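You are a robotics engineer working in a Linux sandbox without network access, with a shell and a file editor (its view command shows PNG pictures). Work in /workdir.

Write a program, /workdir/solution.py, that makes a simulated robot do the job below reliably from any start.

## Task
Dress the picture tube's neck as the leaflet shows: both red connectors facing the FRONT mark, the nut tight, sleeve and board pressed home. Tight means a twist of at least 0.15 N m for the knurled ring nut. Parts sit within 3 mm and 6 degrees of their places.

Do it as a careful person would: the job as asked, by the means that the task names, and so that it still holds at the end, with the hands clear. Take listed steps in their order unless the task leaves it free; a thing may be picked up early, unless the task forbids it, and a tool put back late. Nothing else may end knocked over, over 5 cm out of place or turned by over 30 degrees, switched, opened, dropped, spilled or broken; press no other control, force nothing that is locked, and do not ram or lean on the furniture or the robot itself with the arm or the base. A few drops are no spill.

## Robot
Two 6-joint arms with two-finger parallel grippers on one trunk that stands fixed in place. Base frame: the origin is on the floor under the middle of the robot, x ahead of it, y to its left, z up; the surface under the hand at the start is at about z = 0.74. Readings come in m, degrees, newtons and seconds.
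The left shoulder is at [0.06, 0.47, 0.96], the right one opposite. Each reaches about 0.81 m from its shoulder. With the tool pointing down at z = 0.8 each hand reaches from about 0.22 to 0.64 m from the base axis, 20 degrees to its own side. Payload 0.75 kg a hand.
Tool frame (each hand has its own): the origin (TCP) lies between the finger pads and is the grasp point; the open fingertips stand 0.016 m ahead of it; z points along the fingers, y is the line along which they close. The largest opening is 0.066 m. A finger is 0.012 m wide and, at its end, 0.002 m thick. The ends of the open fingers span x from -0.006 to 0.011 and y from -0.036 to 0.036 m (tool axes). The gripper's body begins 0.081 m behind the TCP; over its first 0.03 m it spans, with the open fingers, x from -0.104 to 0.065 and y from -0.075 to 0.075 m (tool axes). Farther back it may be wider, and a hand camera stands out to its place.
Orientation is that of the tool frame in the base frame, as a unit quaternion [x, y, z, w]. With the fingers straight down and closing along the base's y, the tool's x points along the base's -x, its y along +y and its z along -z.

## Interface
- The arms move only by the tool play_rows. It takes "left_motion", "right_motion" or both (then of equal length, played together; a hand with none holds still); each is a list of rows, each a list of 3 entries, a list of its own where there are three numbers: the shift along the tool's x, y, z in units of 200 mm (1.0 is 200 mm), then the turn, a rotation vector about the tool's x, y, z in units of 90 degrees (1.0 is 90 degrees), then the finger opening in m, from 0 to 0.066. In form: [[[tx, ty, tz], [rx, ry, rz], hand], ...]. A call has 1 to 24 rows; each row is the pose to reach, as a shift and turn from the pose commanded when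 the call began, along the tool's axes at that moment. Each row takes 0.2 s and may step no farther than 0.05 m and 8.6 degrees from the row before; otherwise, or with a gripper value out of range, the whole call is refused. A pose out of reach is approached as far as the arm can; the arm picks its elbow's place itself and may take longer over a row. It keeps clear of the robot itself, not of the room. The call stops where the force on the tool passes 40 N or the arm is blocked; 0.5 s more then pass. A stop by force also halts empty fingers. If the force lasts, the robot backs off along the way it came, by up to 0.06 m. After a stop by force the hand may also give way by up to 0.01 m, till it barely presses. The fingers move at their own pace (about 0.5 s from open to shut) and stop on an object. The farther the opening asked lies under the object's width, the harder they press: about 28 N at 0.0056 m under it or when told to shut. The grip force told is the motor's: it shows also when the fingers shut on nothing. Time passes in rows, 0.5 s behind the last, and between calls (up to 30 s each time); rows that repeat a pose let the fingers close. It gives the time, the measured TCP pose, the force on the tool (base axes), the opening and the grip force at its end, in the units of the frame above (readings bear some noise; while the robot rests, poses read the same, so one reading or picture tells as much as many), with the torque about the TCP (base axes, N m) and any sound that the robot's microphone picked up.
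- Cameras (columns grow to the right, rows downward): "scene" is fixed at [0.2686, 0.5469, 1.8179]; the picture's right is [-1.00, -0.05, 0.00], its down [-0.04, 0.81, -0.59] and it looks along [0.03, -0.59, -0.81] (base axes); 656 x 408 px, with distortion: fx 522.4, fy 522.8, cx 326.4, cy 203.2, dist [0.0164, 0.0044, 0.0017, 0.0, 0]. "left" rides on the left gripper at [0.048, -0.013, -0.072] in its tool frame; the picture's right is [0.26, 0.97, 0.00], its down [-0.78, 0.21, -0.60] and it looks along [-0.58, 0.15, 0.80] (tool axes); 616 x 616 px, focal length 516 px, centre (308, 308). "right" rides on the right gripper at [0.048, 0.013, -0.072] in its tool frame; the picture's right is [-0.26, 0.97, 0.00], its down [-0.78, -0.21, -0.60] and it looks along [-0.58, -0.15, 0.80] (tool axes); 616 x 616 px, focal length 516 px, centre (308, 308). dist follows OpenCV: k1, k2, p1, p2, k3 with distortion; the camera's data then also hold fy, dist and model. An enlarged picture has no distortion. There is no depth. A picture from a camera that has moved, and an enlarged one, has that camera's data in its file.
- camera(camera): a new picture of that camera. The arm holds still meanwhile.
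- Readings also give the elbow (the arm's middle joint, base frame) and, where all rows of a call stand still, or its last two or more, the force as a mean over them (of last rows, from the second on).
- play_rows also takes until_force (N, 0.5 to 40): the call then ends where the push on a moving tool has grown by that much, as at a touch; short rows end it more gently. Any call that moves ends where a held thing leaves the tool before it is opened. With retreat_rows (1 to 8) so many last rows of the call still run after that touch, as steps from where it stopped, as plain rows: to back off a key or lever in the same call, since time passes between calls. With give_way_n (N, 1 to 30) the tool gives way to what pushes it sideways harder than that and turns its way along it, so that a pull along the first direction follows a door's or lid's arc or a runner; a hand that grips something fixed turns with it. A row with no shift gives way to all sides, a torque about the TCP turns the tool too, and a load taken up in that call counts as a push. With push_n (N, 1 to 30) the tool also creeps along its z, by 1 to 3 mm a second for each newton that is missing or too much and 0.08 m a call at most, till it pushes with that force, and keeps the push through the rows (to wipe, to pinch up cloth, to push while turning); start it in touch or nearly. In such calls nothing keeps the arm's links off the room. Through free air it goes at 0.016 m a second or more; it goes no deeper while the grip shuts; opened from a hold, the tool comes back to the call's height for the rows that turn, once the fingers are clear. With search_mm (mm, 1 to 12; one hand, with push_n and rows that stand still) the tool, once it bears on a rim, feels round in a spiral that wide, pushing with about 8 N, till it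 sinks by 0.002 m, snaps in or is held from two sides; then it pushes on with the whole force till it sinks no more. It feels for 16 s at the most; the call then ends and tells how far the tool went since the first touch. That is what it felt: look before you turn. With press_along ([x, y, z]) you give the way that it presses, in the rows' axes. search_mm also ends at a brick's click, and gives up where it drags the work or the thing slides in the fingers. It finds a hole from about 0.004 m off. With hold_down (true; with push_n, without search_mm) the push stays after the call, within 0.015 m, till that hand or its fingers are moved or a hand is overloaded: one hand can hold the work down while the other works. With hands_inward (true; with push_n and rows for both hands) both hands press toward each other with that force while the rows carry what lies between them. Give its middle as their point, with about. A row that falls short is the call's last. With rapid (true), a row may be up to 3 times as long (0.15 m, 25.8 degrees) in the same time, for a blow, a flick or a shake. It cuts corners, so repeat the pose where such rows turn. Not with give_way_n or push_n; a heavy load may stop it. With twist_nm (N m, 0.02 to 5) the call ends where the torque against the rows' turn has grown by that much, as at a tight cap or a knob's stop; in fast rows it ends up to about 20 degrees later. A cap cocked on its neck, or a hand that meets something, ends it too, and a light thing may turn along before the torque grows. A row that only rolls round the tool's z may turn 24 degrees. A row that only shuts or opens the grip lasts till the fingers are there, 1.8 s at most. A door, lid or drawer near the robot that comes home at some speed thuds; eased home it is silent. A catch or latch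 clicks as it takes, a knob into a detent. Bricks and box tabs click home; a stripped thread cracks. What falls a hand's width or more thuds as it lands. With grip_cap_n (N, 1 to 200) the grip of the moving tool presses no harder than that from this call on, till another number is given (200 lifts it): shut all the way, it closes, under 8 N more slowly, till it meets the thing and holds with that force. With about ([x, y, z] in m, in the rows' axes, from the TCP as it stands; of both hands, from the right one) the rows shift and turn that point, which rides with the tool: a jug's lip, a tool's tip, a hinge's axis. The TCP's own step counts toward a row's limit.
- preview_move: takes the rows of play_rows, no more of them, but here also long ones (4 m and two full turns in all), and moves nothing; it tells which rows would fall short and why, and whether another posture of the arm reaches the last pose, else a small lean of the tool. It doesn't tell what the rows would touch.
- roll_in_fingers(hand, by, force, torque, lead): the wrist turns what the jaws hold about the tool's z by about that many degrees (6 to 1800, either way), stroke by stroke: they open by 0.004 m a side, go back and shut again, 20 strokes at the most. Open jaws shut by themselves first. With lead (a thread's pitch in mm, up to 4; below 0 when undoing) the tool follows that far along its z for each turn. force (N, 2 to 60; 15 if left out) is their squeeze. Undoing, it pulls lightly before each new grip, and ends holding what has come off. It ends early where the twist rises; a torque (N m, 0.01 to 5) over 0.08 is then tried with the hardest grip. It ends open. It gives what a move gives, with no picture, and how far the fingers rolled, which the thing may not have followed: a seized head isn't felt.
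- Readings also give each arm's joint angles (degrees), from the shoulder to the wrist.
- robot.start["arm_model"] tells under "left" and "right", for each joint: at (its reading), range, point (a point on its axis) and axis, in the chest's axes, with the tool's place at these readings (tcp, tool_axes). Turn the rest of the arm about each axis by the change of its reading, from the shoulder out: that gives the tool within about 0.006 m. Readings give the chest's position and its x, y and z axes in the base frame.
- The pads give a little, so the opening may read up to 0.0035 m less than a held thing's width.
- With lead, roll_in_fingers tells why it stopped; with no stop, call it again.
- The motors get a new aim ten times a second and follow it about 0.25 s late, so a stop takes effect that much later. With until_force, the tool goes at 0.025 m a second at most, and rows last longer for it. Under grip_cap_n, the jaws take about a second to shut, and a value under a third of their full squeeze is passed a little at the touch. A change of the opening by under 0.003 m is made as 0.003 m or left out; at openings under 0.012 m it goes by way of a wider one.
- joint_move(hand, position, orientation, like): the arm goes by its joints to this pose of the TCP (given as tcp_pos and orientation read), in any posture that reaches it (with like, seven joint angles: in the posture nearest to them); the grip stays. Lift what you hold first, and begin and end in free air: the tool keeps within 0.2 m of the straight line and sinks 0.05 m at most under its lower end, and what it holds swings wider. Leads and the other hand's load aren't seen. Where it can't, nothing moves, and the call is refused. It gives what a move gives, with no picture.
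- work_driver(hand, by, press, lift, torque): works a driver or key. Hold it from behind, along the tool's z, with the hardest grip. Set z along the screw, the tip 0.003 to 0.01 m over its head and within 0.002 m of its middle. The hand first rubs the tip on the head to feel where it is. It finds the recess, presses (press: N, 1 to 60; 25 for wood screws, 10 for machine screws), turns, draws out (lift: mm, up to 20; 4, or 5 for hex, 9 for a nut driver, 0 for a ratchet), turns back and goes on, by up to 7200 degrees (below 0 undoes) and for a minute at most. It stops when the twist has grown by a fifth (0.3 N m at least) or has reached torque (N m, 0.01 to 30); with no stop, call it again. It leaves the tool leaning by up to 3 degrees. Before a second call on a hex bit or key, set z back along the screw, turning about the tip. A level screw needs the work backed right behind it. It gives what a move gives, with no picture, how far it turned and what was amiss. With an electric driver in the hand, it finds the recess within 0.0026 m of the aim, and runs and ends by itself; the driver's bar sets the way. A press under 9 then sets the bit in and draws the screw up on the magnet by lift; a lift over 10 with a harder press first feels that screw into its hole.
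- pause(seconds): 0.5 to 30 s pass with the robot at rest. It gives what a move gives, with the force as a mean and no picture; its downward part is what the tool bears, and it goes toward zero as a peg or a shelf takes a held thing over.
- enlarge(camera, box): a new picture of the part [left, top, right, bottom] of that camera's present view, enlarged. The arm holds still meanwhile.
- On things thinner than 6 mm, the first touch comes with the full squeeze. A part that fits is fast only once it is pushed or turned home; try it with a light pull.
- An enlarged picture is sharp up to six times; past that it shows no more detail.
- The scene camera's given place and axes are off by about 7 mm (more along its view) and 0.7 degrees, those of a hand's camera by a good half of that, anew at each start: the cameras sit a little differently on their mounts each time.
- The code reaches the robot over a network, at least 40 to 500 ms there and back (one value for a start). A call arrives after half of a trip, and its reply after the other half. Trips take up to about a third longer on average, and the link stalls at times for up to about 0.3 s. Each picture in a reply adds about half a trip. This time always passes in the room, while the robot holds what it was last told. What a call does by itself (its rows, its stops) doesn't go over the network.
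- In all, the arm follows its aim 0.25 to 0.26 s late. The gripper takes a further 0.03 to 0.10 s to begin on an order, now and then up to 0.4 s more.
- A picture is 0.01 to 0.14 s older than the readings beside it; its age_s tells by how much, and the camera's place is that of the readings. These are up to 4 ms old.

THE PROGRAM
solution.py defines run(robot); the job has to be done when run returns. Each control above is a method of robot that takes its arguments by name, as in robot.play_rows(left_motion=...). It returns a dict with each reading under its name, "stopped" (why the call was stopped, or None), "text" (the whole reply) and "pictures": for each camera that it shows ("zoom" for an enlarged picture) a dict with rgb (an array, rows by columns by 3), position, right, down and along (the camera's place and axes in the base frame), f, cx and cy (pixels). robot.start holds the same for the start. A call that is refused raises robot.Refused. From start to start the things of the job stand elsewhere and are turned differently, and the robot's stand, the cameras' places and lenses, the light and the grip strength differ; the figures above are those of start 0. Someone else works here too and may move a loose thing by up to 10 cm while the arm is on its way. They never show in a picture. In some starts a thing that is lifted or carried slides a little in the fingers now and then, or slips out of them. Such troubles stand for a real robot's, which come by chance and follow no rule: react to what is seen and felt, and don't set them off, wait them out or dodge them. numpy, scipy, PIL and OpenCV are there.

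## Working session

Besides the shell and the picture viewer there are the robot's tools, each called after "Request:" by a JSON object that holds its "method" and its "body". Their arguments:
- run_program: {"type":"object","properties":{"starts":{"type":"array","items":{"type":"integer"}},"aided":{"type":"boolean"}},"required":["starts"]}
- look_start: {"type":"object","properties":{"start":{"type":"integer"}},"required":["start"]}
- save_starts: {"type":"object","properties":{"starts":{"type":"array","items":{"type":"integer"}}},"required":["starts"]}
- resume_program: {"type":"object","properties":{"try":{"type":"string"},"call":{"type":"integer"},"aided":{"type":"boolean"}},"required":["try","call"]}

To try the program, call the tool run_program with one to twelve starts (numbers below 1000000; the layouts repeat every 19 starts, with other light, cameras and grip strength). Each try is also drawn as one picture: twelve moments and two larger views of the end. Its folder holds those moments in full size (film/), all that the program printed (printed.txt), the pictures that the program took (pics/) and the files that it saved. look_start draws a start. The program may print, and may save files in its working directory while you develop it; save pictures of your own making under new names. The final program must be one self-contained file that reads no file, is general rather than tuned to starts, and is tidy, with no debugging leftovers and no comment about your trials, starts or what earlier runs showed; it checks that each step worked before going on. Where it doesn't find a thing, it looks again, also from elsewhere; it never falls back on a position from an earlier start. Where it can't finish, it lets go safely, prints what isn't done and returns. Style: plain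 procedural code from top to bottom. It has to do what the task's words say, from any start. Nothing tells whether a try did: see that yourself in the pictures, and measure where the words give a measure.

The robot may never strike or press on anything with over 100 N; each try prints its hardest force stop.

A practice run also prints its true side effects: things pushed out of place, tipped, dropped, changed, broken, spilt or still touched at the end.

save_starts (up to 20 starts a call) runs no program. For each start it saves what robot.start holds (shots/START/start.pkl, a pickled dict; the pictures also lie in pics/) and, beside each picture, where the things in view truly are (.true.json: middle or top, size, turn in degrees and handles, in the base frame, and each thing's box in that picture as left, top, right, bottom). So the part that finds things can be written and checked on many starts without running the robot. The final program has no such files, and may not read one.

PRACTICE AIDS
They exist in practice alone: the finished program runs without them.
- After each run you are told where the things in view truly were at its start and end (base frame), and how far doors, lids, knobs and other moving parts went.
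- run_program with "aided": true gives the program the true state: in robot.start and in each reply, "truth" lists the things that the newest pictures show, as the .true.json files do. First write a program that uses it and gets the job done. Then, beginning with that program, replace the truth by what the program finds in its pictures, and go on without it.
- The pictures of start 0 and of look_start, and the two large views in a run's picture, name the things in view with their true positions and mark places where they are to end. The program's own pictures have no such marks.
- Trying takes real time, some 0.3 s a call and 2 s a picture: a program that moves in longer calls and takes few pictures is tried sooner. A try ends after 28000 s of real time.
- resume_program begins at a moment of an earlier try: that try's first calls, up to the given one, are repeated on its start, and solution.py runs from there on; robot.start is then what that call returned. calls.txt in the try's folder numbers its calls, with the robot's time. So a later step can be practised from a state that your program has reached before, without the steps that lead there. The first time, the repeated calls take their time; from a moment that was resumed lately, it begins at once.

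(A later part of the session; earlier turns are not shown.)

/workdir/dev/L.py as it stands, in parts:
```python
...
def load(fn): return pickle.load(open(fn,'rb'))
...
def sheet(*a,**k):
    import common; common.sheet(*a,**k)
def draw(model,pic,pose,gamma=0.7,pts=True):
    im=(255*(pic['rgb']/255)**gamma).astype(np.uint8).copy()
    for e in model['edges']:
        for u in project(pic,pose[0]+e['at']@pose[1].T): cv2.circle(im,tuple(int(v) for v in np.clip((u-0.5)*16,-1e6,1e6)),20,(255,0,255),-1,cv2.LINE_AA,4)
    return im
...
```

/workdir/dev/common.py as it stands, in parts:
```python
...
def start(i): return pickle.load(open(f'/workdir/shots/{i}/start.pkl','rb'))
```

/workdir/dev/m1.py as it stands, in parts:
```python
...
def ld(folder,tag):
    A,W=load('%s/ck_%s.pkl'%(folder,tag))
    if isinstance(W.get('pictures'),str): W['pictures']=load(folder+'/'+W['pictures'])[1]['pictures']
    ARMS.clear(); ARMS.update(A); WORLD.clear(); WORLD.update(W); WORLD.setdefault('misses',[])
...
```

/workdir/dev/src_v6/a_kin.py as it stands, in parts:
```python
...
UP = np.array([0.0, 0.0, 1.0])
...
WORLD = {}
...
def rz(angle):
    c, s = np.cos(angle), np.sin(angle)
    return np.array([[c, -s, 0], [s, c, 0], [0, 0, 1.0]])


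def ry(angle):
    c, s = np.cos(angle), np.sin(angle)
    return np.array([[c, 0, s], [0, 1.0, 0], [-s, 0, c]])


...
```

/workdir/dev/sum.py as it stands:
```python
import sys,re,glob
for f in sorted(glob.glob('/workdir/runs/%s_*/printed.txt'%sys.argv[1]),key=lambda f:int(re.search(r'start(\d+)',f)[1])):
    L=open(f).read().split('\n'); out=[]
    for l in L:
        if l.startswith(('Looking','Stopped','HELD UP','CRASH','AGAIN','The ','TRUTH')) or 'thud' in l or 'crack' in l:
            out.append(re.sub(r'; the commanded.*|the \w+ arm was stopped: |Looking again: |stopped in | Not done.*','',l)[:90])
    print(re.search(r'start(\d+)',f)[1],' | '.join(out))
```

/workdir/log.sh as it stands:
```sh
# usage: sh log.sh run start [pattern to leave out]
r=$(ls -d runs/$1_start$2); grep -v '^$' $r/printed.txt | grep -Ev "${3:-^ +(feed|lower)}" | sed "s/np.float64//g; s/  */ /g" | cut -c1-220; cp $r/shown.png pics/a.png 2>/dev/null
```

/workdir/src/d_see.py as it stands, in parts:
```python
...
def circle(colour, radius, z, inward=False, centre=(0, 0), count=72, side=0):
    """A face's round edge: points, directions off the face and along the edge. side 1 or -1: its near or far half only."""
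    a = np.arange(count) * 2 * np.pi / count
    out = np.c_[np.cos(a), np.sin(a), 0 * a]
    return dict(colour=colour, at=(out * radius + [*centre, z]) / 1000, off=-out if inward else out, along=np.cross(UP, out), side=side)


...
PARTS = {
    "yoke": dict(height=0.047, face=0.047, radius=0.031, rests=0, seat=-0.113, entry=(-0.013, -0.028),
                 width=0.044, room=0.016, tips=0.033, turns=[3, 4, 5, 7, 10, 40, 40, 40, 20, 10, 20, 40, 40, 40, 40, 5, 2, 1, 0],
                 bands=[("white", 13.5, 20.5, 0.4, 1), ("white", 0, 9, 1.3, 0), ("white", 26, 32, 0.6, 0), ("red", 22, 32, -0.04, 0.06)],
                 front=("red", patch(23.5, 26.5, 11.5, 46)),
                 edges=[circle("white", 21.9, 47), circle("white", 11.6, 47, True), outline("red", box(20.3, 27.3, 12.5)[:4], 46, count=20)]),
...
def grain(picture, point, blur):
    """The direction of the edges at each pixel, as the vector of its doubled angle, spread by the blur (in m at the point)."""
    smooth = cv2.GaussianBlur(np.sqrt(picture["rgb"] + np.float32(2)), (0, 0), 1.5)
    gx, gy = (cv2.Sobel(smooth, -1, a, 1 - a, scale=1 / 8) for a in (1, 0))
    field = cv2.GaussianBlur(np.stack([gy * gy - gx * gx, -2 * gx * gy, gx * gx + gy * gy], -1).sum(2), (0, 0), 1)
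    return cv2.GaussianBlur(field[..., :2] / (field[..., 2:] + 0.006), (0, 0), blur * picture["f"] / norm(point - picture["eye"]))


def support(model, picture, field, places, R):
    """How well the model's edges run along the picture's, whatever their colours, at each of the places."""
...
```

Request:
{"method": "run_program", "body": {"starts": [42,44,85,89], "aided": true}}

```text
start 42: the program ran to its end; ended at 2300 s after 1093 calls; force stops 0; side effects: none; picture: runs/050_start42/film.png
truly, at the start (base frame, m): deflection yoke middle [0.581, 0.093, 0.763], turned 124.0 degrees; purity ring middle [0.503, -0.33, 0.76], turned -95.0 degrees; four-pole ring middle [0.549, -0.205, 0.76], turned -130.0 degrees; six-pole ring middle [0.526, -0.268, 0.76], turned -105.0 degrees; magnet sleeve middle [0.482, 0.218, 0.756], turned -32.0 degrees; knurled ring nut middle [0.3, -0.16, 0.745], turned -156.0 degrees; neck board middle [0.291, 0.196, 0.754], turned -118.0 degrees
truly, at the end (base frame, m): deflection yoke middle [0.458, -0.011, 0.856], turned -89.0 degrees; purity ring middle [0.455, -0.01, 0.891], turned -92.0 degrees; four-pole ring middle [0.455, -0.013, 0.908], turned -70.0 degrees; six-pole ring middle [0.343, -0.178, 0.78], turned -135.0 degrees; magnet sleeve middle [0.458, -0.01, 0.896], turned -12.0 degrees; knurled ring nut middle [0.3, -0.16, 0.745], turned -156.0 degrees; neck board middle [0.291, 0.196, 0.754], turned -118.0 degrees

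start 44: the program ran to its end; ended at 1852 s after 879 calls; force stops 0; side effects: none; picture: runs/050_start44/film.png
truly, at the start (base frame, m): deflection yoke middle [0.624, 0.373, 0.763], turned 158.0 degrees; purity ring middle [0.569, -0.315, 0.76], turned -73.0 degrees; four-pole ring middle [0.564, -0.181, 0.76], turned -108.0 degrees; six-pole ring middle [0.566, -0.248, 0.76], turned -83.0 degrees; magnet sleeve middle [0.539, 0.119, 0.756], turned -86.0 degrees; knurled ring nut middle [0.437, -0.211, 0.745], turned -77.0 degrees; neck board middle [0.382, 0.114, 0.754], turned -132.0 degrees
truly, at the end (base frame, m): deflection yoke middle [0.459, -0.011, 0.856], turned -89.0 degrees; purity ring middle [0.374, -0.261, 0.769], turned -21.0 degrees; six-pole ring middle [0.323, -0.285, 0.76], turned 47.0 degrees; magnet sleeve middle [0.458, -0.01, 0.896], turned -35.0 degrees; neck board middle [0.382, 0.114, 0.754], turned -132.0 degrees; peg board middle [0.321, -0.282, 0.752], turned 42.0 degrees

start 85: the program ran to its end; ended at 854 s after 476 calls; force stops 0; side effects: none; picture: runs/050_start85/film.png
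truly, at the start (base frame, m): deflection yoke middle [0.408, -0.02, 0.763], turned -96.0 degrees; purity ring middle [0.419, -0.448, 0.76], turned -77.0 degrees; four-pole ring middle [0.424, -0.314, 0.76], turned -112.0 degrees; six-pole ring middle [0.421, -0.381, 0.76], turned -87.0 degrees; magnet sleeve middle [0.548, 0.138, 0.756], turned 15.0 degrees; knurled ring nut middle [0.269, -0.279, 0.745], turned -39.0 degrees; neck board middle [0.282, 0.008, 0.754], turned -121.0 degrees; peg board middle [0.425, -0.381, 0.752], turned -92.0 degrees
truly, at the end (base frame, m): deflection yoke middle [0.408, -0.16, 0.856], turned -91.0 degrees; purity ring middle [0.405, -0.16, 0.891], turned -90.0 degrees; four-pole ring middle [0.604, -0.424, 0.76], turned 109.0 degrees; six-pole ring middle [0.56, -0.372, 0.76], turned 133.0 degrees; magnet sleeve middle [0.408, -0.16, 0.896], turned 15.0 degrees; neck board middle [0.282, 0.008, 0.754], turned -121.0 degrees

start 89: the program ran to its end; ended at 1547 s after 978 calls; force stops 0; side effects: none; picture: runs/050_start89/film.png
truly, at the start (base frame, m): deflection yoke middle [0.415, 0.09, 0.763], turned 56.0 degrees; purity ring middle [0.429, -0.404, 0.76], turned -86.0 degrees; four-pole ring middle [0.454, -0.272, 0.76], turned -121.0 degrees; six-pole ring middle [0.442, -0.339, 0.76], turned -96.0 degrees; magnet sleeve middle [0.256, 0.155, 0.756], turned -112.0 degrees; knurled ring nut middle [0.322, -0.274, 0.745], turned 107.0 degrees; neck board middle [0.252, 0.075, 0.754], turned -93.0 degrees
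truly, at the end (base frame, m): deflection yoke middle [0.359, -0.11, 0.856], turned -91.0 degrees; purity ring middle [0.354, -0.11, 0.891], turned -90.0 degrees; four-pole ring middle [0.355, -0.11, 0.895], turned -89.0 degrees; six-pole ring middle [0.354, -0.11, 0.899], turned 89.0 degrees; magnet sleeve middle [0.358, -0.11, 0.896], turned -42.0 degrees; knurled ring nut middle [0.358, -0.11, 0.907], turned 95.0 degrees; neck board middle [0.358, -0.11, 0.949], turned -90.0 degrees; peg board middle [0.448, -0.333, 0.752], turned -102.0 degrees
```

```bash
cd /workdir; python3 dev/sum.py 050; for s in 44 85; do echo == $s; sh log.sh 050 $s 'settle|feed|lower|found|HEARD None' | sed -n '/CHECKPOINT sleeve/,$p' | cut -c1-170 | head -75; done
```

```text
42 TEST DROP from 0.10. | TRUTH orange ring [0.496, -0.331, 0.761] -96.0 tilt 24 | TEST DROP from 0.06. | TRUTH blue ring [0.545, -0.205, 0.761] -126.0 tilt 25 | the blue ring is not in the fingers. | TRUTH blue ring [0.367, -0.166, 0.923] -90.0 tilt 52 | the blue ring is not to be seen on the neck. | TRUTH blue ring [0.244, -0.04, 0.742] 73.0 tilt 0 | HELD UP blue ring -35.7 tilt 1 | HELD UP blue ring -36.6 tilt 0 | HELD UP blue ring -35.5 tilt 1 | the blue ring is not in the fingers. | TRUTH blue ring [0.454, -0.011, 0.908] -95.0 tilt 22 | the blue ring is not in the fingers. | TRUTH blue ring [0.454, -0.012, 0.909] -85.0 tilt 26 | the blue ring is not in the fingers. | TRUTH blue ring [0.455, -0.012, 0.908] -71.0 tilt 27 | the blue ring is not in the fingers. | TRUTH blue ring [0.455, -0.013, 0.914] -74.0 tilt 26 | the blue ring is not in the fingers. | TRUTH blue ring [0.455, -0.013, 0.908] -70.0 tilt 27 | Stopped, because the blue ring could not be mounted.
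44 TEST DROP from 0.10. | TRUTH orange ring [0.563, -0.308, 0.761] -73.0 tilt 32 | the orange ring is not where it was. | TRUTH orange ring [0.374, -0.261, 0.769] -21.0 tilt 90 | the orange ring is not to be seen on the neck. | TRUTH orange ring [0.374, -0.261, 0.769] -21.0 tilt 90 | the orange ring is not to be seen on the neck. | TRUTH orange ring [0.374, -0.261, 0.769] -21.0 tilt 90 | the orange ring is not to be seen on the neck. | TRUTH orange ring [0.374, -0.261, 0.769] -21.0 tilt 90 | the orange ring is not to be seen on the neck. | TRUTH orange ring [0.374, -0.261, 0.769] -21.0 tilt 90 | the orange ring is not to be seen on the neck. | TRUTH orange ring [0.374, -0.261, 0.769] -21.0 tilt 90 | the orange ring is not to be seen on the neck. | TRUTH orange ring [0.374, -0.261, 0.769] -21.0 tilt 90 | Stopped, because the orange ring could not be mounted.
85 TEST DROP from 0.10. | TRUTH orange ring [0.413, -0.447, 0.761] -79.0 tilt 24 | the orange ring is not in the fingers. | TRUTH orange ring [0.519, -0.301, 0.767] 157.0 tilt 44 | Stopped, because there is no free way to take the blue ring to the neck.
89 HEARD thud None 353.4 | TEST DROP from 0.15. | TRUTH orange ring [0.389, -0.395, 0.748] -64.0 tilt 13 | HEARD thud None 616.4 | TEST DROP from 0.15. | TRUTH blue ring [0.395, -0.264, 0.742] -112.0 tilt 0 | HELD UP blue ring -39.1 tilt 15 | HEARD thud None 845.5 | TEST DROP from 0.15. | TRUTH green ring [0.395, -0.302, 0.747] 62.0 tilt 170 | TEST DROP from 0.08. | TRUTH nut [0.305, -0.277, 0.745] 107.0 tilt 0 | HELD UP board -0.8 tilt 0 | The neck is dressed.
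== 44
CHECKPOINT sleeve 412.6
leg orange ring right lean 21 turn 210 cost 23 None
#21 inspect orange ring [1.1 0.1 0.8] 1.4 agree 0.63
#22 inspect orange ring [-0.3 -0.1 0.3] -2.5 agree 0.57
#23 held orange ring [ 5.3 0.1 14.1] moved [-0.3 0.6 0. ] [-0.1 0. -0.3] sure 0.59 open 43.0
#24 held orange ring [ 5.3 0.1 14.1] moved [-0. -0. 0.] [-0. 0. -0.] sure 0.78 open 43.0
Looking again: TEST DROP from 0.10.
TROUBLE ['dress', 'fetch', 'pick', 'pick', 'm']
CHECKPOINT trouble1 437.8
TRUTH orange ring [0.563, -0.308, 0.761] -73.0 tilt 32
#25stray orange ring [ 0.569 -0.309 0.76 ] votes 4.6 [ 0.5692 -0.3103 0.763 ] tilt 33 agree 0.46
leg orange ring right lean 14 turn 190 cost 73 [ 0.37 -0.24 0.7423]
#26 inspect orange ring [ 0.1 0.1 -0.7] -1.3 agree 0.73
#27 inspect orange ring [-0. 0.3 0.1] -0.1 agree 0.70
#28 held orange ring [ 3.8 -1.1 6.8] moved [0. 0. 0.] [0. 0. 0.] sure 0.15 open 38.9
#29 held orange ring [ 3.8 -1.1 6.8] moved [0. 0. 0.] [0. 0. 0.] sure 0.18 open 38.9
#30 held orange ring [ 3.8 -1.1 6.8] moved [0. 0. 0.] [0. 0. 0.] sure 0.20 open 38.9
leg orange ring right lean 21 turn 200 cost 21 None
#31 inspect orange ring [-14.6 -3.9 0.7] -55.7 agree 0.19
Looking again: the orange ring is not where it was.
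TROUBLE ['dress', 'fetch', 'pick', 'pick', 'inspect']
CHECKPOINT trouble2 643.7
TRUTH orange ring [0.374, -0.261, 0.769] -21.0 tilt 90
#32stray orange ring [ 0.473 -0.119 0.742] votes 0.3 [ 0.453 -0.139 0.7303] tilt 0 agree 0.00
#33stray orange ring [ 0.471 -0.071 0.782] votes 0.3 [ 0.451 -0.091 0.7703] tilt 0 agree 0.00
#34 on neck orange ring [ 0. 0. 20.] [0. 0. 0.] agree 0.07
Looking again: the orange ring is not to be seen on the neck.
TROUBLE ['dress', 'find_again', 'on_neck']
CHECKPOINT trouble3 839.1
TRUTH orange ring [0.374, -0.261, 0.769] -21.0 tilt 90
#35stray orange ring [0.473 0.019 0.802] votes 0.3 [0.4706 0.0004 0.8239] tilt 24 agree 0.08
#36stray orange ring [ 0.377 -0.243 0.742] votes 0.3 [ 0.3661 -0.2444 0.7567] tilt 40 agree 0.14
#37stray orange ring [ 0.491 -0.077 0.751] votes 0.2 [ 0.471 -0.097 0.7393] tilt 0 agree 0.00
#38 on neck orange ring [ 0. 0. 20.] [ 0. 0. -4.] agree 0.08
Looking again: the orange ring is not to be seen on the neck.
TROUBLE ['dress', 'find_again', 'on_neck']
CHECKPOINT trouble4 1052.6
TRUTH orange ring [0.374, -0.261, 0.769] -21.0 tilt 90
#39stray orange ring [0.451 0.081 0.742] votes 0.3 [0.431 0.061 0.7303] tilt 0 agree 0.00
#40stray orange ring [0.453 0.037 0.782] votes 0.2 [0.4353 0.0176 0.7773] tilt 33 agree 0.03
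#41 on neck orange ring [ 0. 0. 20.] [ 0. 0. -2.] agree 0.07
Looking again: the orange ring is not to be seen on the neck.
TROUBLE ['dress', 'find_again', 'on_neck']
CHECKPOINT trouble5 1236.6
TRUTH orange ring [0.374, -0.261, 0.769] -21.0 tilt 90
#42stray orange ring [0.483 0.045 0.782] votes 0.4 [0.4966 0.0288 0.7975] tilt 13 agree 0.03
#43stray orange ring [0.495 0.085 0.751] votes 0.3 [0.475 0.065 0.7393] tilt 0 agree 0.00
#44 on neck orange ring [0.3 0.4 0. ] [-0. -0. 2.4] agree 0.07
Looking again: the orange ring is not to be seen on the neck.
TROUBLE ['dress', 'find_again', 'on_neck']
CHECKPOINT trouble6 1422.1
TRUTH orange ring [0.374, -0.261, 0.769] -21.0 tilt 90
#45stray orange ring [0.451 0.081 0.742] votes 0.2 [0.431 0.061 0.7303] tilt 0 agree 0.00
#46stray orange ring [ 0.487 -0.075 0.751] votes 0.2 [ 0.467 -0.095 0.7393] tilt 0 agree 0.00
#47stray orange ring [0.453 0.039 0.782] votes 0.2 [0.4338 0.0204 0.7623] tilt 24 agree 0.03
#48 on neck orange ring [0.4 1.1 0. ] [-0. -0. 3.] agree 0.08
Looking again: the orange ring is not to be seen on the neck.
TROUBLE ['dress', 'find_again', 'on_neck']
CHECKPOINT trouble7 1637.7
TRUTH orange ring [0.374, -0.261, 0.769] -21.0 tilt 90
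#49stray orange ring [0.481 0.045 0.782] votes 0.4 [0.5005 0.0299 0.7957] tilt 16 agree 0.04
#50stray orange ring [ 0.377 -0.243 0.742] votes 0.3 [ 0.3892 -0.2483 0.7435] tilt 26 agree 0.11
#51stray orange ring [0.491 0.083 0.751] votes 0.3 [0.471 0.063 0.7393] tilt 0 agree 0.00
#52 on neck orange ring [0.5 0.5 0. ] [-0. -0. 2.5] agree 0.08
Looking again: the orange ring is not to be seen on the neck.
TROUBLE ['dress', 'find_again', 'on_neck']
CHECKPOINT trouble8 1852.2
TRUTH orange ring [0.374, -0.261, 0.769] -21.0 tilt 90
Stopped, because the orange ring could not be mounted. Not done: orange ring, blue ring, green ring, nut, board.
== 85
CHECKPOINT sleeve 353.5
leg orange ring right lean 0 turn 180 cost 0 None
#21 inspect orange ring [ 1.8 -1.2 -1.4] -2.0 agree 0.69
#22 inspect orange ring [ 0.1 -0.1 -0.1] 0.3 agree 0.71
#23 held orange ring [ 2.2 0.1 13.4] moved [-0.4 -0. 0.2] [-0. -0. -0.2] sure 0.74 open 42.8
#24 held orange ring [ 2.2 0.1 13.4] moved [-0. -0. 0.] [ 0. -0. 0.] sure 0.84 open 42.8
Looking again: TEST DROP from 0.10.
TROUBLE ['dress', 'fetch', 'pick', 'pick', 'm']
CHECKPOINT trouble1 378.6
TRUTH orange ring [0.413, -0.447, 0.761] -79.0 tilt 24
#25stray orange ring [ 0.411 -0.449 0.758] votes 7.2 [ 0.4132 -0.4495 0.759 ] tilt 25 agree 0.45
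leg orange ring right lean 0 turn 200 cost 40 [ 0.52 -0.32 0.7402]
#26 inspect orange ring [-0.2 -0.1 0.2] 0.3 agree 0.71
#27 inspect orange ring [-0.1 -0.1 -0.1] -0.7 agree 0.68
#28 held orange ring [ 1.3 -0.2 1.6] moved [-1.9 0.3 -2.6] [ 1.1 -1.2 -7.5] sure 0.71 open 40.4
#29 held orange ring [ 1.3 -0.2 1.6] moved [-0. -0. 0.] [0. 0. 0.] sure 0.78 open 40.2
#30 held orange ring [ 1.1 -0.3 3.4] moved [-0.3 -0.1 1.8] [ 0. -0. -0.3] sure 0.83 open 40.2
leg orange ring right lean 0 turn 180 cost 0 None
#31 inspect orange ring [-8. -0.9 3.6] -1.3 agree 0.44
#32 inspect orange ring [ 0.5 -0. 2.4] -0.1 agree 0.37
Looking again: the orange ring is not in the fingers.
TROUBLE ['dress', 'fetch', 'pick', 'pick', 'close_on', 'inspect_held']
CHECKPOINT trouble2 586.5
TRUTH orange ring [0.519, -0.301, 0.767] 157.0 tilt 44
#33stray orange ring [ 0.509 -0.285 0.749] votes 6.0 [ 0.5121 -0.2861 0.7481] tilt 18 agree 0.37
leg orange ring right lean 7 turn 30 cost 61 [ 0.33 -0.33 0.7402]
#34 inspect orange ring [-0.5 0.7 -1. ] -0.4 agree 0.69
#35 inspect orange ring [0.2 0.3 0.3] 0.2 agree 0.63
#36 held orange ring [ 4.3 -0.7 8.4] moved [ 0.2 -0.8 -0.3] [1.7 1.8 1.7] sure 0.66 open 41.4
#37 held orange ring [ 4.2 -0.8 8.3] moved [-0. -0.1 -0.2] [-0. -0. -0.4] sure 0.74 open 41.4
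#38 held orange ring [ 4.2 -0.8 8.3] moved [ 0. -0. 0.] [-0. 0. -0.] sure 0.76 open 41.4
leg orange ring right lean 0 turn 180 cost 6 None
#39 inspect orange ring [ 0.9 1. -0.9] -0.0 agree 0.76
#40 inspect orange ring [-0.4 0.1 -0.4] 0.7 agree 0.84
#41 held orange ring [ 1.8 0.1 16.8] moved [ 0.2 -0.6 0.4] [ 0. -0. 0.3] sure 0.83 open 42.8
#42 held orange ring [ 1.8 0.1 16.8] moved [-0. 0. -0.] [-0. 0. 0.] sure 0.89 open 42.8
#43 held orange ring [ 1.8 0.1 16.8] moved [-0. 0. 0.] [-0. -0. -0.] sure 0.87 open 42.8
#44 held orange ring [ 1.8 0.1 16.8] moved [-0. -0. -0.] [0. 0. 0.] sure 0.59 open 42.8
bottom orange ring 5.5 snapped False
#45 on neck orange ring [0.3 0.4 0.4] [ 0.1 -0.2 -0.1] agree 0.51
CHECKPOINT orange 854.3
Stopped, because there is no free way to take the blue ring to the neck. Not done: blue ring, green ring, nut, board.
```

View /workdir/runs/050_start85/film.png

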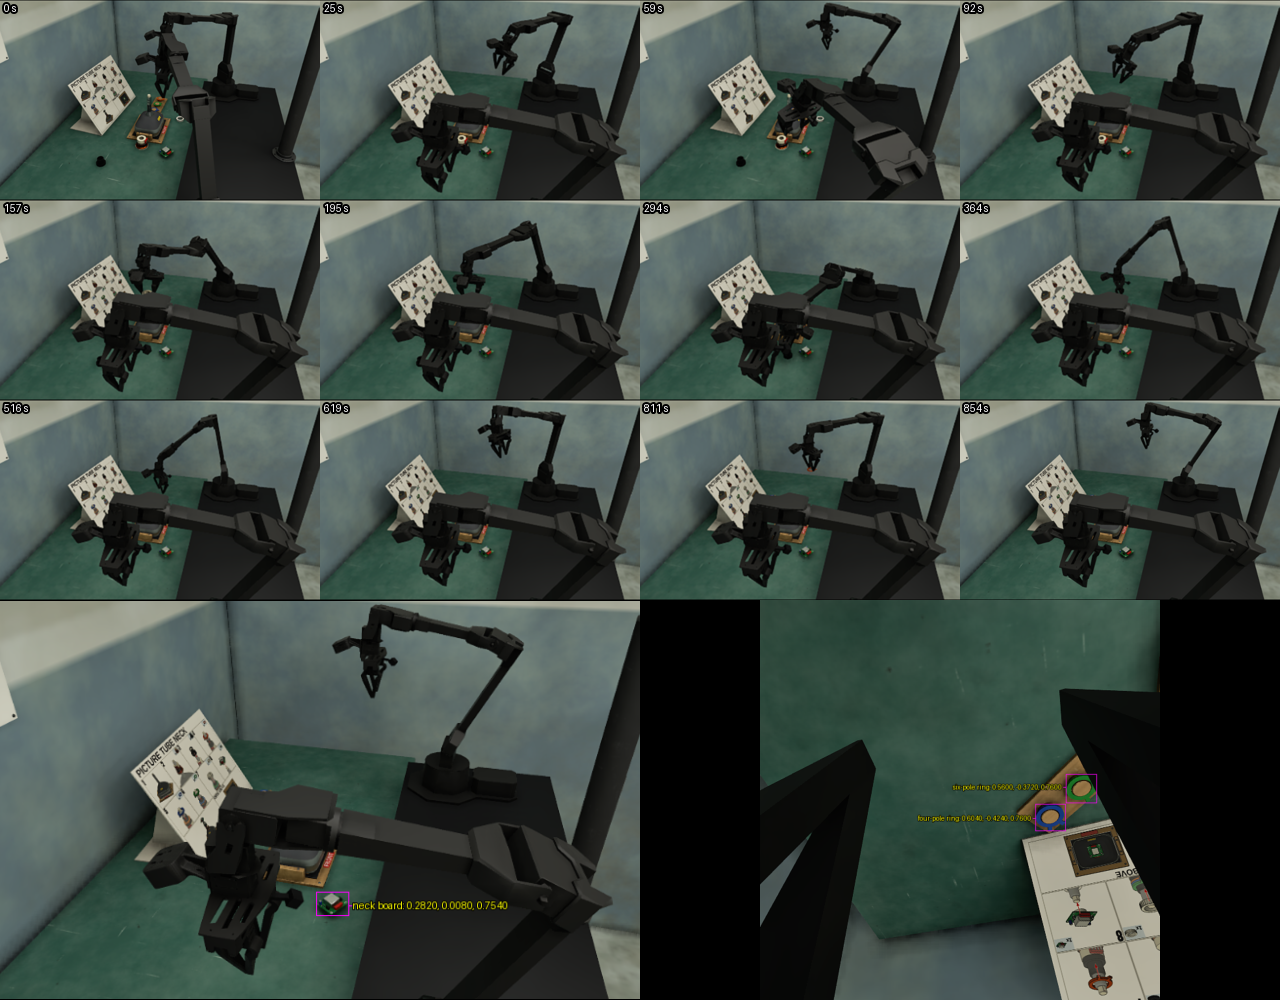

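```bash
cd /workdir && for r in $(ls runs | cut -c1-3 | sort -u); do n=$(ls -d runs/${r}_* | wc -l); if grep -qs "TEST DROP\|^DROP" runs/${r}_*/printed.txt; then t=sab; else t=; fi; echo "$r n=$n $t done=$(grep -ls 'neck is dressed' runs/${r}_*/printed.txt | wc -l) slips=$(grep -ls 'left the tool' runs/${r}_*/printed.txt | wc -l)"; done | awk '$2!="n=1"' | tr '\n' ';'; echo; for f in $(grep -ls 'left the tool' runs/0[2-5]*/printed.txt); do echo "-- $f"; grep -v '^$' $f | grep -vE '^ +(settle|feed|lower)' | grep -B2 -A4 -m1 'left the tool' | cut -c1-150 | grep -E 'held|left the tool|TRUTH|TROUBLE' | grep -v '^Looking'; done
```

```text
005 n=4  done=0 slips=0;009 n=10  done=0 slips=0;010 n=9  done=0 slips=0;011 n=2  done=0 slips=0;013 n=2  done=0 slips=0;014 n=4  done=0 slips=0;015 n=10  done=0 slips=0;016 n=9  done=0 slips=0;029 n=4  done=0 slips=0;030 n=4  done=2 slips=1;031 n=2  done=2 slips=0;032 n=12  done=9 slips=2;034 n=12  done=9 slips=4;037 n=8 sab done=0 slips=0;038 n=8 sab done=3 slips=3;040 n=12  done=11 slips=1;042 n=12  done=12 slips=1;043 n=12  done=12 slips=1;046 n=10 sab done=6 slips=4;047 n=12  done=11 slips=1;049 n=6 sab done=0 slips=1;050 n=4 sab done=1 slips=1;
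-- runs/030_start23/printed.txt
#8  held yoke [20.6  0.  46.5] moved [ 0.1 -0.5  0.2] [ 0.1  0.1 -0.1] agree 0.57 open 43.6
#9  held yoke [20.6  0.1 47.3] moved [-0.   0.1  0.8] [-0.2 -0.5 -0.1] agree 0.72 open 43.2
HEARD thud, thud stopped in row 6 (right hand): the held thing left the tool; the commanded pose is now the measured one 290.5
TROUBLE ['dress', 'mount', 'fetch', 'pick', 'move']
TRUTH yoke [0.101, -0.057, 0.165] -157.0 tilt 101
-- runs/032_start47/printed.txt
#37  held nut [ 0.9 -0.2 19. ] moved [-0.2  0.1 -0.3] [ 0.2 -0.1 -0. ] agree 1.00 open 39.8
#38  held nut [ 0.9 -0.2 19.1] moved [-0.  0.  0.] [-0.  -0.2  0. ] agree 0.94 open 39.8
HEARD thud stopped in row 9 (right hand): the held thing left the tool; the commanded pose is now the measured one 552.5
TROUBLE ['dress', 'mount', 'fetch', 'pick', 'move']
TRUTH nut [0.273, -0.273, 0.745] 15.0 tilt 0
-- runs/032_start49/printed.txt
#7  held yoke [18.6  0.2 45.6] moved [-0.7 -0.4 -0. ] [-0.5 -0.1 -1.1] agree 0.83 open 42.7
#8  held yoke [18.6  0.2 45.6] moved [-0. -0.  0.] [ 0.6 -0.   1.1] agree 0.80 open 42.7
HEARD None stopped in row 4 (right hand): the held thing left the tool; the commanded pose is now the measured one 228.3
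TROUBLE ['dress', 'mount', 'fetch', 'pick', 'move']
TRUTH yoke [0.324, 0.023, 0.763] 32.0 tilt 0
-- runs/034_start26/printed.txt
#2  held yoke [-0.2  0.4 47.3] moved [ 0.8 -0.  -0.3] [-0.1  0.4 -0.1] agree 0.80 open 43.5
HEARD None stopped in row 4 (right hand): the held thing left the tool; the commanded pose is now the measured one 157.6
TROUBLE ['dress', 'fetch', 'pick', 'inspect_held']
TRUTH yoke [0.542, -0.273, 0.763] -121.0 tilt 0
-- runs/034_start42/printed.txt
#2  held yoke [19.4 -2.1 46.2] moved [-0.9 -3.1  0.3] [-0.8 -0.3  0.8] agree 0.84 open 49.8
#3  held yoke [19.4 -2.2 46.1] moved [-0.1 -0.  -0. ] [-0.7 -0.2 -1.3] agree 0.78 open 49.8
HEARD None stopped in row 4 (left hand): the held thing left the tool; the commanded pose is now the measured one 221.5
TROUBLE ['dress', 'fetch', 'pick', 'move']
TRUTH yoke [0.64, 0.088, 0.763] 126.0 tilt 0
-- runs/034_start44/printed.txt
#7  held yoke [25.6 -0.2 41.6] moved [ 0.6  0.2 -1. ] [0.6 0.6 0.4] agree 0.91 open 43.0
HEARD None stopped in row 4 (left hand): the held thing left the tool; the commanded pose is now the measured one 250.2
TROUBLE ['dress', 'fetch', 'pick', 'inspect_held']
TRUTH yoke [0.342, 0.191, 0.763] 98.0 tilt 0
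-- runs/034_start49/printed.txt
#22  held sleeve [ 8.8  0.2 28.4] moved [ 0.7 -0.7  0.1] [-0.  0.  0.] agree 0.77 open 27.9
#23  held sleeve [ 8.8  0.2 28.4] moved [-0. -0.  0.] [ 0. -0. -0.] agree 0.77 open 27.9
HEARD thud stopped in row 15 (left hand): the held thing left the tool; the commanded pose is now the measured one 525.8
TROUBLE ['dress', 'fetch', 'set_down', 'move']
TRUTH sleeve [0.353, -0.011, 0.756] -165.0 tilt 0
-- runs/038_start42/printed.txt
#30  held orange ring [ 1.8 -0.4 20.4] moved [-1.3 -0.7  1.1] [-0.6 -0.4 -1.5] agree 0.60 open 41.4
#31  held orange ring [ 2.  -0.3 20.2] moved [ 0.2  0.1 -0.2] [-0.1 -0.  -0.1] agree 0.69 open 41.4
HEARD None stopped in row 10 (right hand): the held thing left the tool; the commanded pose is now the measured one 634.2
TROUBLE ['dress', 'thread_on', 'move']
TRUTH orange ring [0.454, -0.01, 0.908] -86.0 tilt 22
-- runs/038_start44/printed.txt
#34  held orange ring [ 1.9  0.1 20.1] moved [ 0.4  0.2 -0.6] [-0.2  0.1 -0.2] agree 0.69 open 41.5
#35  held orange ring [ 1.8  0.1 20.3] moved [-0.1  0.   0.2] [ 0.2 -0.1 -0. ] agree 0.66 open 41.5
HEARD None stopped in row 3 (right hand): the held thing left the tool; the commanded pose is now the measured one 663.0
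TROUBLE ['dress', 'thread_on', 'inspect_held']
-- runs/038_start56/printed.txt
HEARD None stopped in row 4 (right hand): the held thing left the tool; the commanded pose is now the measured one 1412.2
TROUBLE ['dress', 'tighten']
-- runs/040_start49/printed.txt
#62  held board [16.   0.1 34.6] moved [-0.8  0.1  0.6] [1.1 0.  2. ] sure 0.62 open 26.9
#63  held board [16.   0.1 34.6] moved [0. 0. 0.] [-0.  0.  0.] sure 0.63 open 26.9
HEARD None stopped in row 5 (right hand): the held thing left the tool; the commanded pose is now the measured one 1099.0
TROUBLE ['dress', 'fetch', 'pick', 'move']
TRUTH board [0.398, -0.067, 0.754] 7.0 tilt 180
-- runs/042_start87/printed.txt
#64  held board [ 5.1  0.3 39.3] moved [ 0.3 -0.1  1.1] [0.  0.  1.4] sure 0.68 open 26.9
#65  held board [ 5.1  0.3 39.3] moved [-0.  0.  0.] [ 0. -0. -0.] sure 0.71 open 26.9
HEARD thud stopped in row 7 (left hand): the held thing left the tool; the commanded pose is now the measured one 1209.1
TROUBLE ['dress', 'fetch', 'pick', 'move']
TRUTH board [0.604, 0.135, 0.754] -6.0 tilt 0
-- runs/043_start23/printed.txt
#63  held board [ 2.3 -0.  36.6] moved [-0.  0. -0.] [ 0.  0. -0.] sure 0.61 open 26.7
#64  held board [ 2.3 -0.  36.6] moved [ 0. -0.  0.] [ 0.  0. -0.] sure 0.62 open 26.7
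HEARD None stopped in row 24 (left hand): the held thing left the tool; the commanded pose is now the measured one 1358.7
TROUBLE ['dress', 'fetch', 'set_down', 'settle']
TRUTH board [0.303, 0.035, 0.754] 10.0 tilt 0
-- runs/046_start49/printed.txt
#52  held blue ring [ 4.7  0.1 18.9] moved [-0. -0.  0.] [-0.  0.  0.] sure 0.57 open 41.5
HEARD None stopped in row 14 (right hand): the held thing left the tool; the commanded pose is now the measured one 845.9
TROUBLE ['dress', 'thread_on', 'inspect_held']
TRUTH blue ring [0.505, -0.06, 0.895] -97.0 tilt 0
-- runs/046_start84/printed.txt
#48  held blue ring [ 6.1 -0.  24.7] moved [0. 0. 0.] [0. 0. 0.] sure 0.17 open 42.4
HEARD thud stopped in row 1 (right hand): the held thing left the tool; the commanded pose is now the measured one 809.6
TROUBLE ['dress', 'thread_on', 'inspect_held']
TRUTH blue ring [0.526, -0.12, 0.742] 124.0 tilt 0
-- runs/046_start88/printed.txt
#90  held board [ 3.9 -0.3 35.5] moved [ 0. -0.  0.] [ 0.  0. -0.] sure 0.59 open 26.9
#91  held board [ 3.9 -0.3 35.5] moved [ 0. -0.  0.] [ 0. -0.  0.] sure 0.58 open 26.9
HEARD None stopped in row 16 (left hand): the held thing left the tool; the commanded pose is now the measured one 1810.3
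TROUBLE ['dress', 'fetch', 'set_down', 'settle']
TRUTH board [0.31, 0.164, 0.754] 89.0 tilt 0
-- runs/046_start89/printed.txt
#23  held orange ring [ 3.7 -0.8  4.6] moved [ 0.4 -1.3  0. ] [ 2.  -2.5 -3.8] sure 0.82 open 40.2
#24  held orange ring [ 3.7 -0.8  4.6] moved [-0.  0. -0.] [-0.  0. -0.] sure 0.89 open 40.2
HEARD thud stopped in row 14 (right hand): the held thing left the tool; the commanded pose is now the measured one 519.9
TROUBLE ['dress', 'fetch', 'set_down', 'move']
-- runs/047_start104/printed.txt
-- runs/049_start0/printed.txt
#61  held yoke [ 2.8  0.3 49. ] moved [-0.3  0.5 -0.2] [0.  0.  0.1] sure 0.90 open 43.5
HEARD None stopped in row 4 (right hand): the held thing left the tool; the commanded pose is now the measured one 1774.4
-- runs/050_start42/printed.txt
#58  held blue ring [ 4.6 -0.2 18.9] moved [-0. -0. -0.] [ 0. -0. -0.] sure 0.58 open 41.4
HEARD None stopped in row 12 (right hand): the held thing left the tool; the commanded pose is now the measured one 1297.0
TROUBLE ['dress', 'thread_on', 'inspect_held']
TRUTH blue ring [0.454, -0.011, 0.908] -95.0 tilt 22
```

```bash
cd /workdir && python3 - <<'E'
import sys; sys.path.insert(0,'dev')
from L import *
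ims=[]
for fn in ['runs/048_start49/views.pkl','runs/049_start1/views_board.pkl','runs/049_start2/views_sleeve.pkl','runs/049_start1/views_yoke.pkl','runs/049_start1/views_sleeve.pkl']:
    v=load(fn); print(fn,len(v)); ims+=[(255*(p['rgb']/255)**0.7).astype(np.uint8) for p in v[:4]]
sheet(ims,'pics/a.png',4,0.5)
import json
s=load('shots/0/start.pkl') if __import__('os').path.exists('shots/0/start.pkl') else None
print(s['arm_model']['right']['range'] if s else None)
E
ls runs/048_start49 runs/049_start1
```

```text
runs/048_start49/views.pkl 4
runs/049_start1/views_board.pkl 4
runs/049_start2/views_sleeve.pkl 4
runs/049_start1/views_yoke.pkl 4
runs/049_start1/views_sleeve.pkl 4
[[-175.0, 175.0], [-104.0, 70.0], [0.0, 0.0], [2.0, 178.0], [-175.0, 175.0], [-105.0, 126.0], [-175.0, 175.0]]
runs/048_start49:
calls.txt
film
film.png
fits.pkl
pics
printed.txt
solution.py
survey.pkl
v.png
views.pkl

runs/049_start1:
board.png
calls.txt
ck_down_board.pkl
ck_down_sleeve.pkl
ck_down_yoke.pkl
ck_stock.pkl
film
film.png
fits.pkl
pics
printed.txt
shown.png
sleeve.png
solution.py
views_board.pkl
views_sleeve.pkl
views_yoke.pkl
yoke.png
```

View /workdir/pics/a.png

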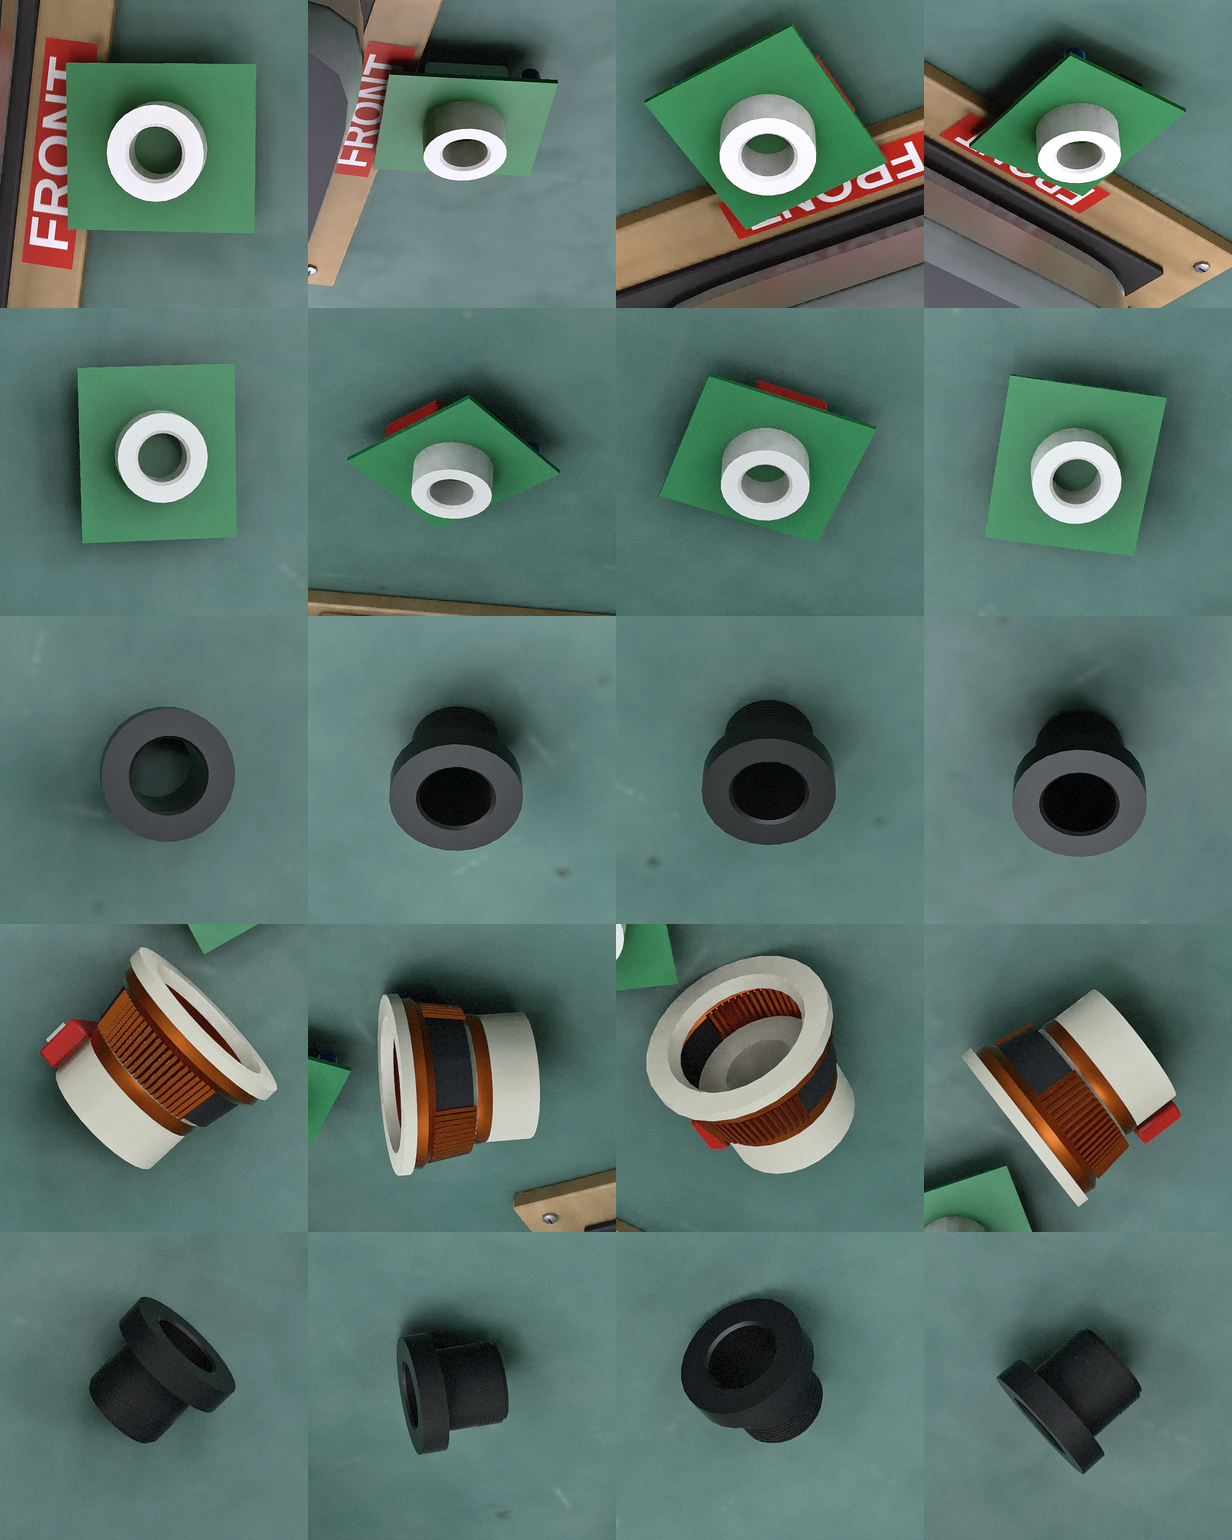

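```bash
cd /workdir && cp -r src dev/src_v7 && cat > dev/m3.py <<'E'
import sys; sys.path.insert(0,'/workdir/dev')
from L import *
from m1 import ld
import glob,re
def lying(edges,inside):
    return [dict(e,at=inside[0]+e['at']@inside[1].T,off=e['off']@inside[1].T,along=e['along']@inside[1].T) for e in edges]
YI=(np.array([-0.018,0,0.0305]),ry(Rd(101))); SI=(np.array([-0.005,0,0.0205]),ry(Rd(107)))
F={'board':[dict(height=.028,face=.028,radius=.038,bands=[("white",8,12,0.4,1),("green",15,24,0,0.5),("white",16,24,0.5,0)],edges=[circle('white',12.5,28),circle('white',7.3,28,True)])],
 'sleeve':[dict(height=.032,face=.032,radius=.021,bands=PARTS['sleeve']['bands'],edges=[circle('black',20.5,32,side=-1),circle('black',20.5,22,side=1),circle('rim',11.4,32,True)]),
           dict(height=.04,face=.02,radius=.025,bands=[],front=1,edges=lying([circle('black',20.5,0,side=1),circle('black',20.5,10,side=1),circle('black',13.5,32,side=1)],SI))],
 'yoke':[dict(height=.06,face=.03,radius=.035,bands=[],front=1,edges=lying([circle('white',31,0,side=1),circle('white',31,4,side=1),circle('white',21.9,47,side=1),circle('white',21.9,30,side=1)],YI))]}
def scan(model,views,place):
    fields=[grain(v,place+0.02*UP,0.0008) for v in views]; s=np.arange(-0.024,0.0245,0.001)
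    places=np.r_[place[:2],WORLD['table']]+np.stack(np.broadcast_arrays(s[:,None],s,0),-1).reshape(-1,3); best=(-1,)
    for a in np.radians(np.arange(0,360,5)) if 'front' in model else [0]:
        sc=np.mean([support(model,v,f,places,rz(a)) for v,f in zip(views,fields)],0)
        if sc.max()>best[0]: best=sc.max(),(places[sc.argmax()],rz(a))
    return best
if __name__=='__main__':
  ims=[]
  for fn in sorted(glob.glob('/workdir/runs/049_*/views_*.pkl')):
    f,name=re.match(r'(.*)/views_(.*).pkl',fn).groups(); ld(f,'down_'+name); v=load(fn); place=WORLD['loose'][name][0]
    t0=time.time(); o=[(scan(m,v,place),m) for m in F[name]+[PARTS[name]]]
    print(f[-6:],name,[round(float(s[0]),2) for s,m in o],'%.1fs'%(time.time()-t0))
    (s,q),m=max(o,key=lambda b:b[0][0]); ims+=[draw(m,pic,q) for pic in v]
  sheet(ims,'/workdir/pics/a.png',8,0.38)
E
python3 dev/m3.py; sed -n '/^def support/,/^def best_fit/p' src/d_see.py | head -3; grep -h -i -m2 'yoke\|sleeve' -A8 shots/0/pics/*scene*.true.json 2>/dev/null | tr -d ' \n' | cut -c1-900
```

```text
start0 sleeve [0.11, 0.32, 0.17] 2.9s
start0 yoke [0.5, 0.21] 10.1s
start1 board [0.48, 0.19] 4.5s
start1 sleeve [0.11, 0.33, 0.18] 3.3s
start1 yoke [0.49, 0.23] 9.8s
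start2 sleeve [0.53, 0.16, 0.37] 3.1s
start3 board [0.14, 0.14] 4.6s
start3 yoke [0.48, 0.25] 10.5s
def support(model, picture, field, places, R):
    """How well the model's edges run along the picture's, whatever their colours, at each of the places."""
    at, off, along = (np.concatenate([edge[key] for edge in model["edges"]]) @ R.T for key in ("at", "off", "along"))
{"time_s":0.0,"things":[{"name":"deflectionyoke","centre":[0.312,0.154,0.763],"size":[0.062,0.062,0.047],"yaw":-116.0,"tilt":0,"foot_top_z":[0.74,0.787],"box":[306,329,336,363]},{"name":"purityring","centre":[0.368,-0.575,0.76],"size":[0.044,0.051,0.004],"yaw":-85.0,"tilt":0,"foot_top_z":[0.758,0.762],"box":[307,94,325,105]},{"name":"four-polering","centre":[0.39,-0.443,0.76],"size":[0.044,0.051,0.004],"yaw":-120.0,"tilt":0,"foot_top_z":[0.758,0.762],"box":[296,126,314,140]},{"name":"six-polering","centre":[0.379,-0.509,0.76],"size":[0.044,0.051,0.004],"yaw":-95.0,"tilt":0,"foot_top_z":[0.758,0.762],"box":[301,110,320,122]},{"name":"magnetsleeve","centre":[0.344,0.028,0.756],"size":[0.042,0.042,0.032],"yaw":-104.0,"tilt":0,"foot_top_z":[0.74,0.772],"box":[301,281,319,302]},{"name":"knurledringnut","centre":[0.333,-0.36,0.745],"size":[0.041,0.041,0.011],"yaw":159.0,"tilt":0,"foot_top_z":[
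```

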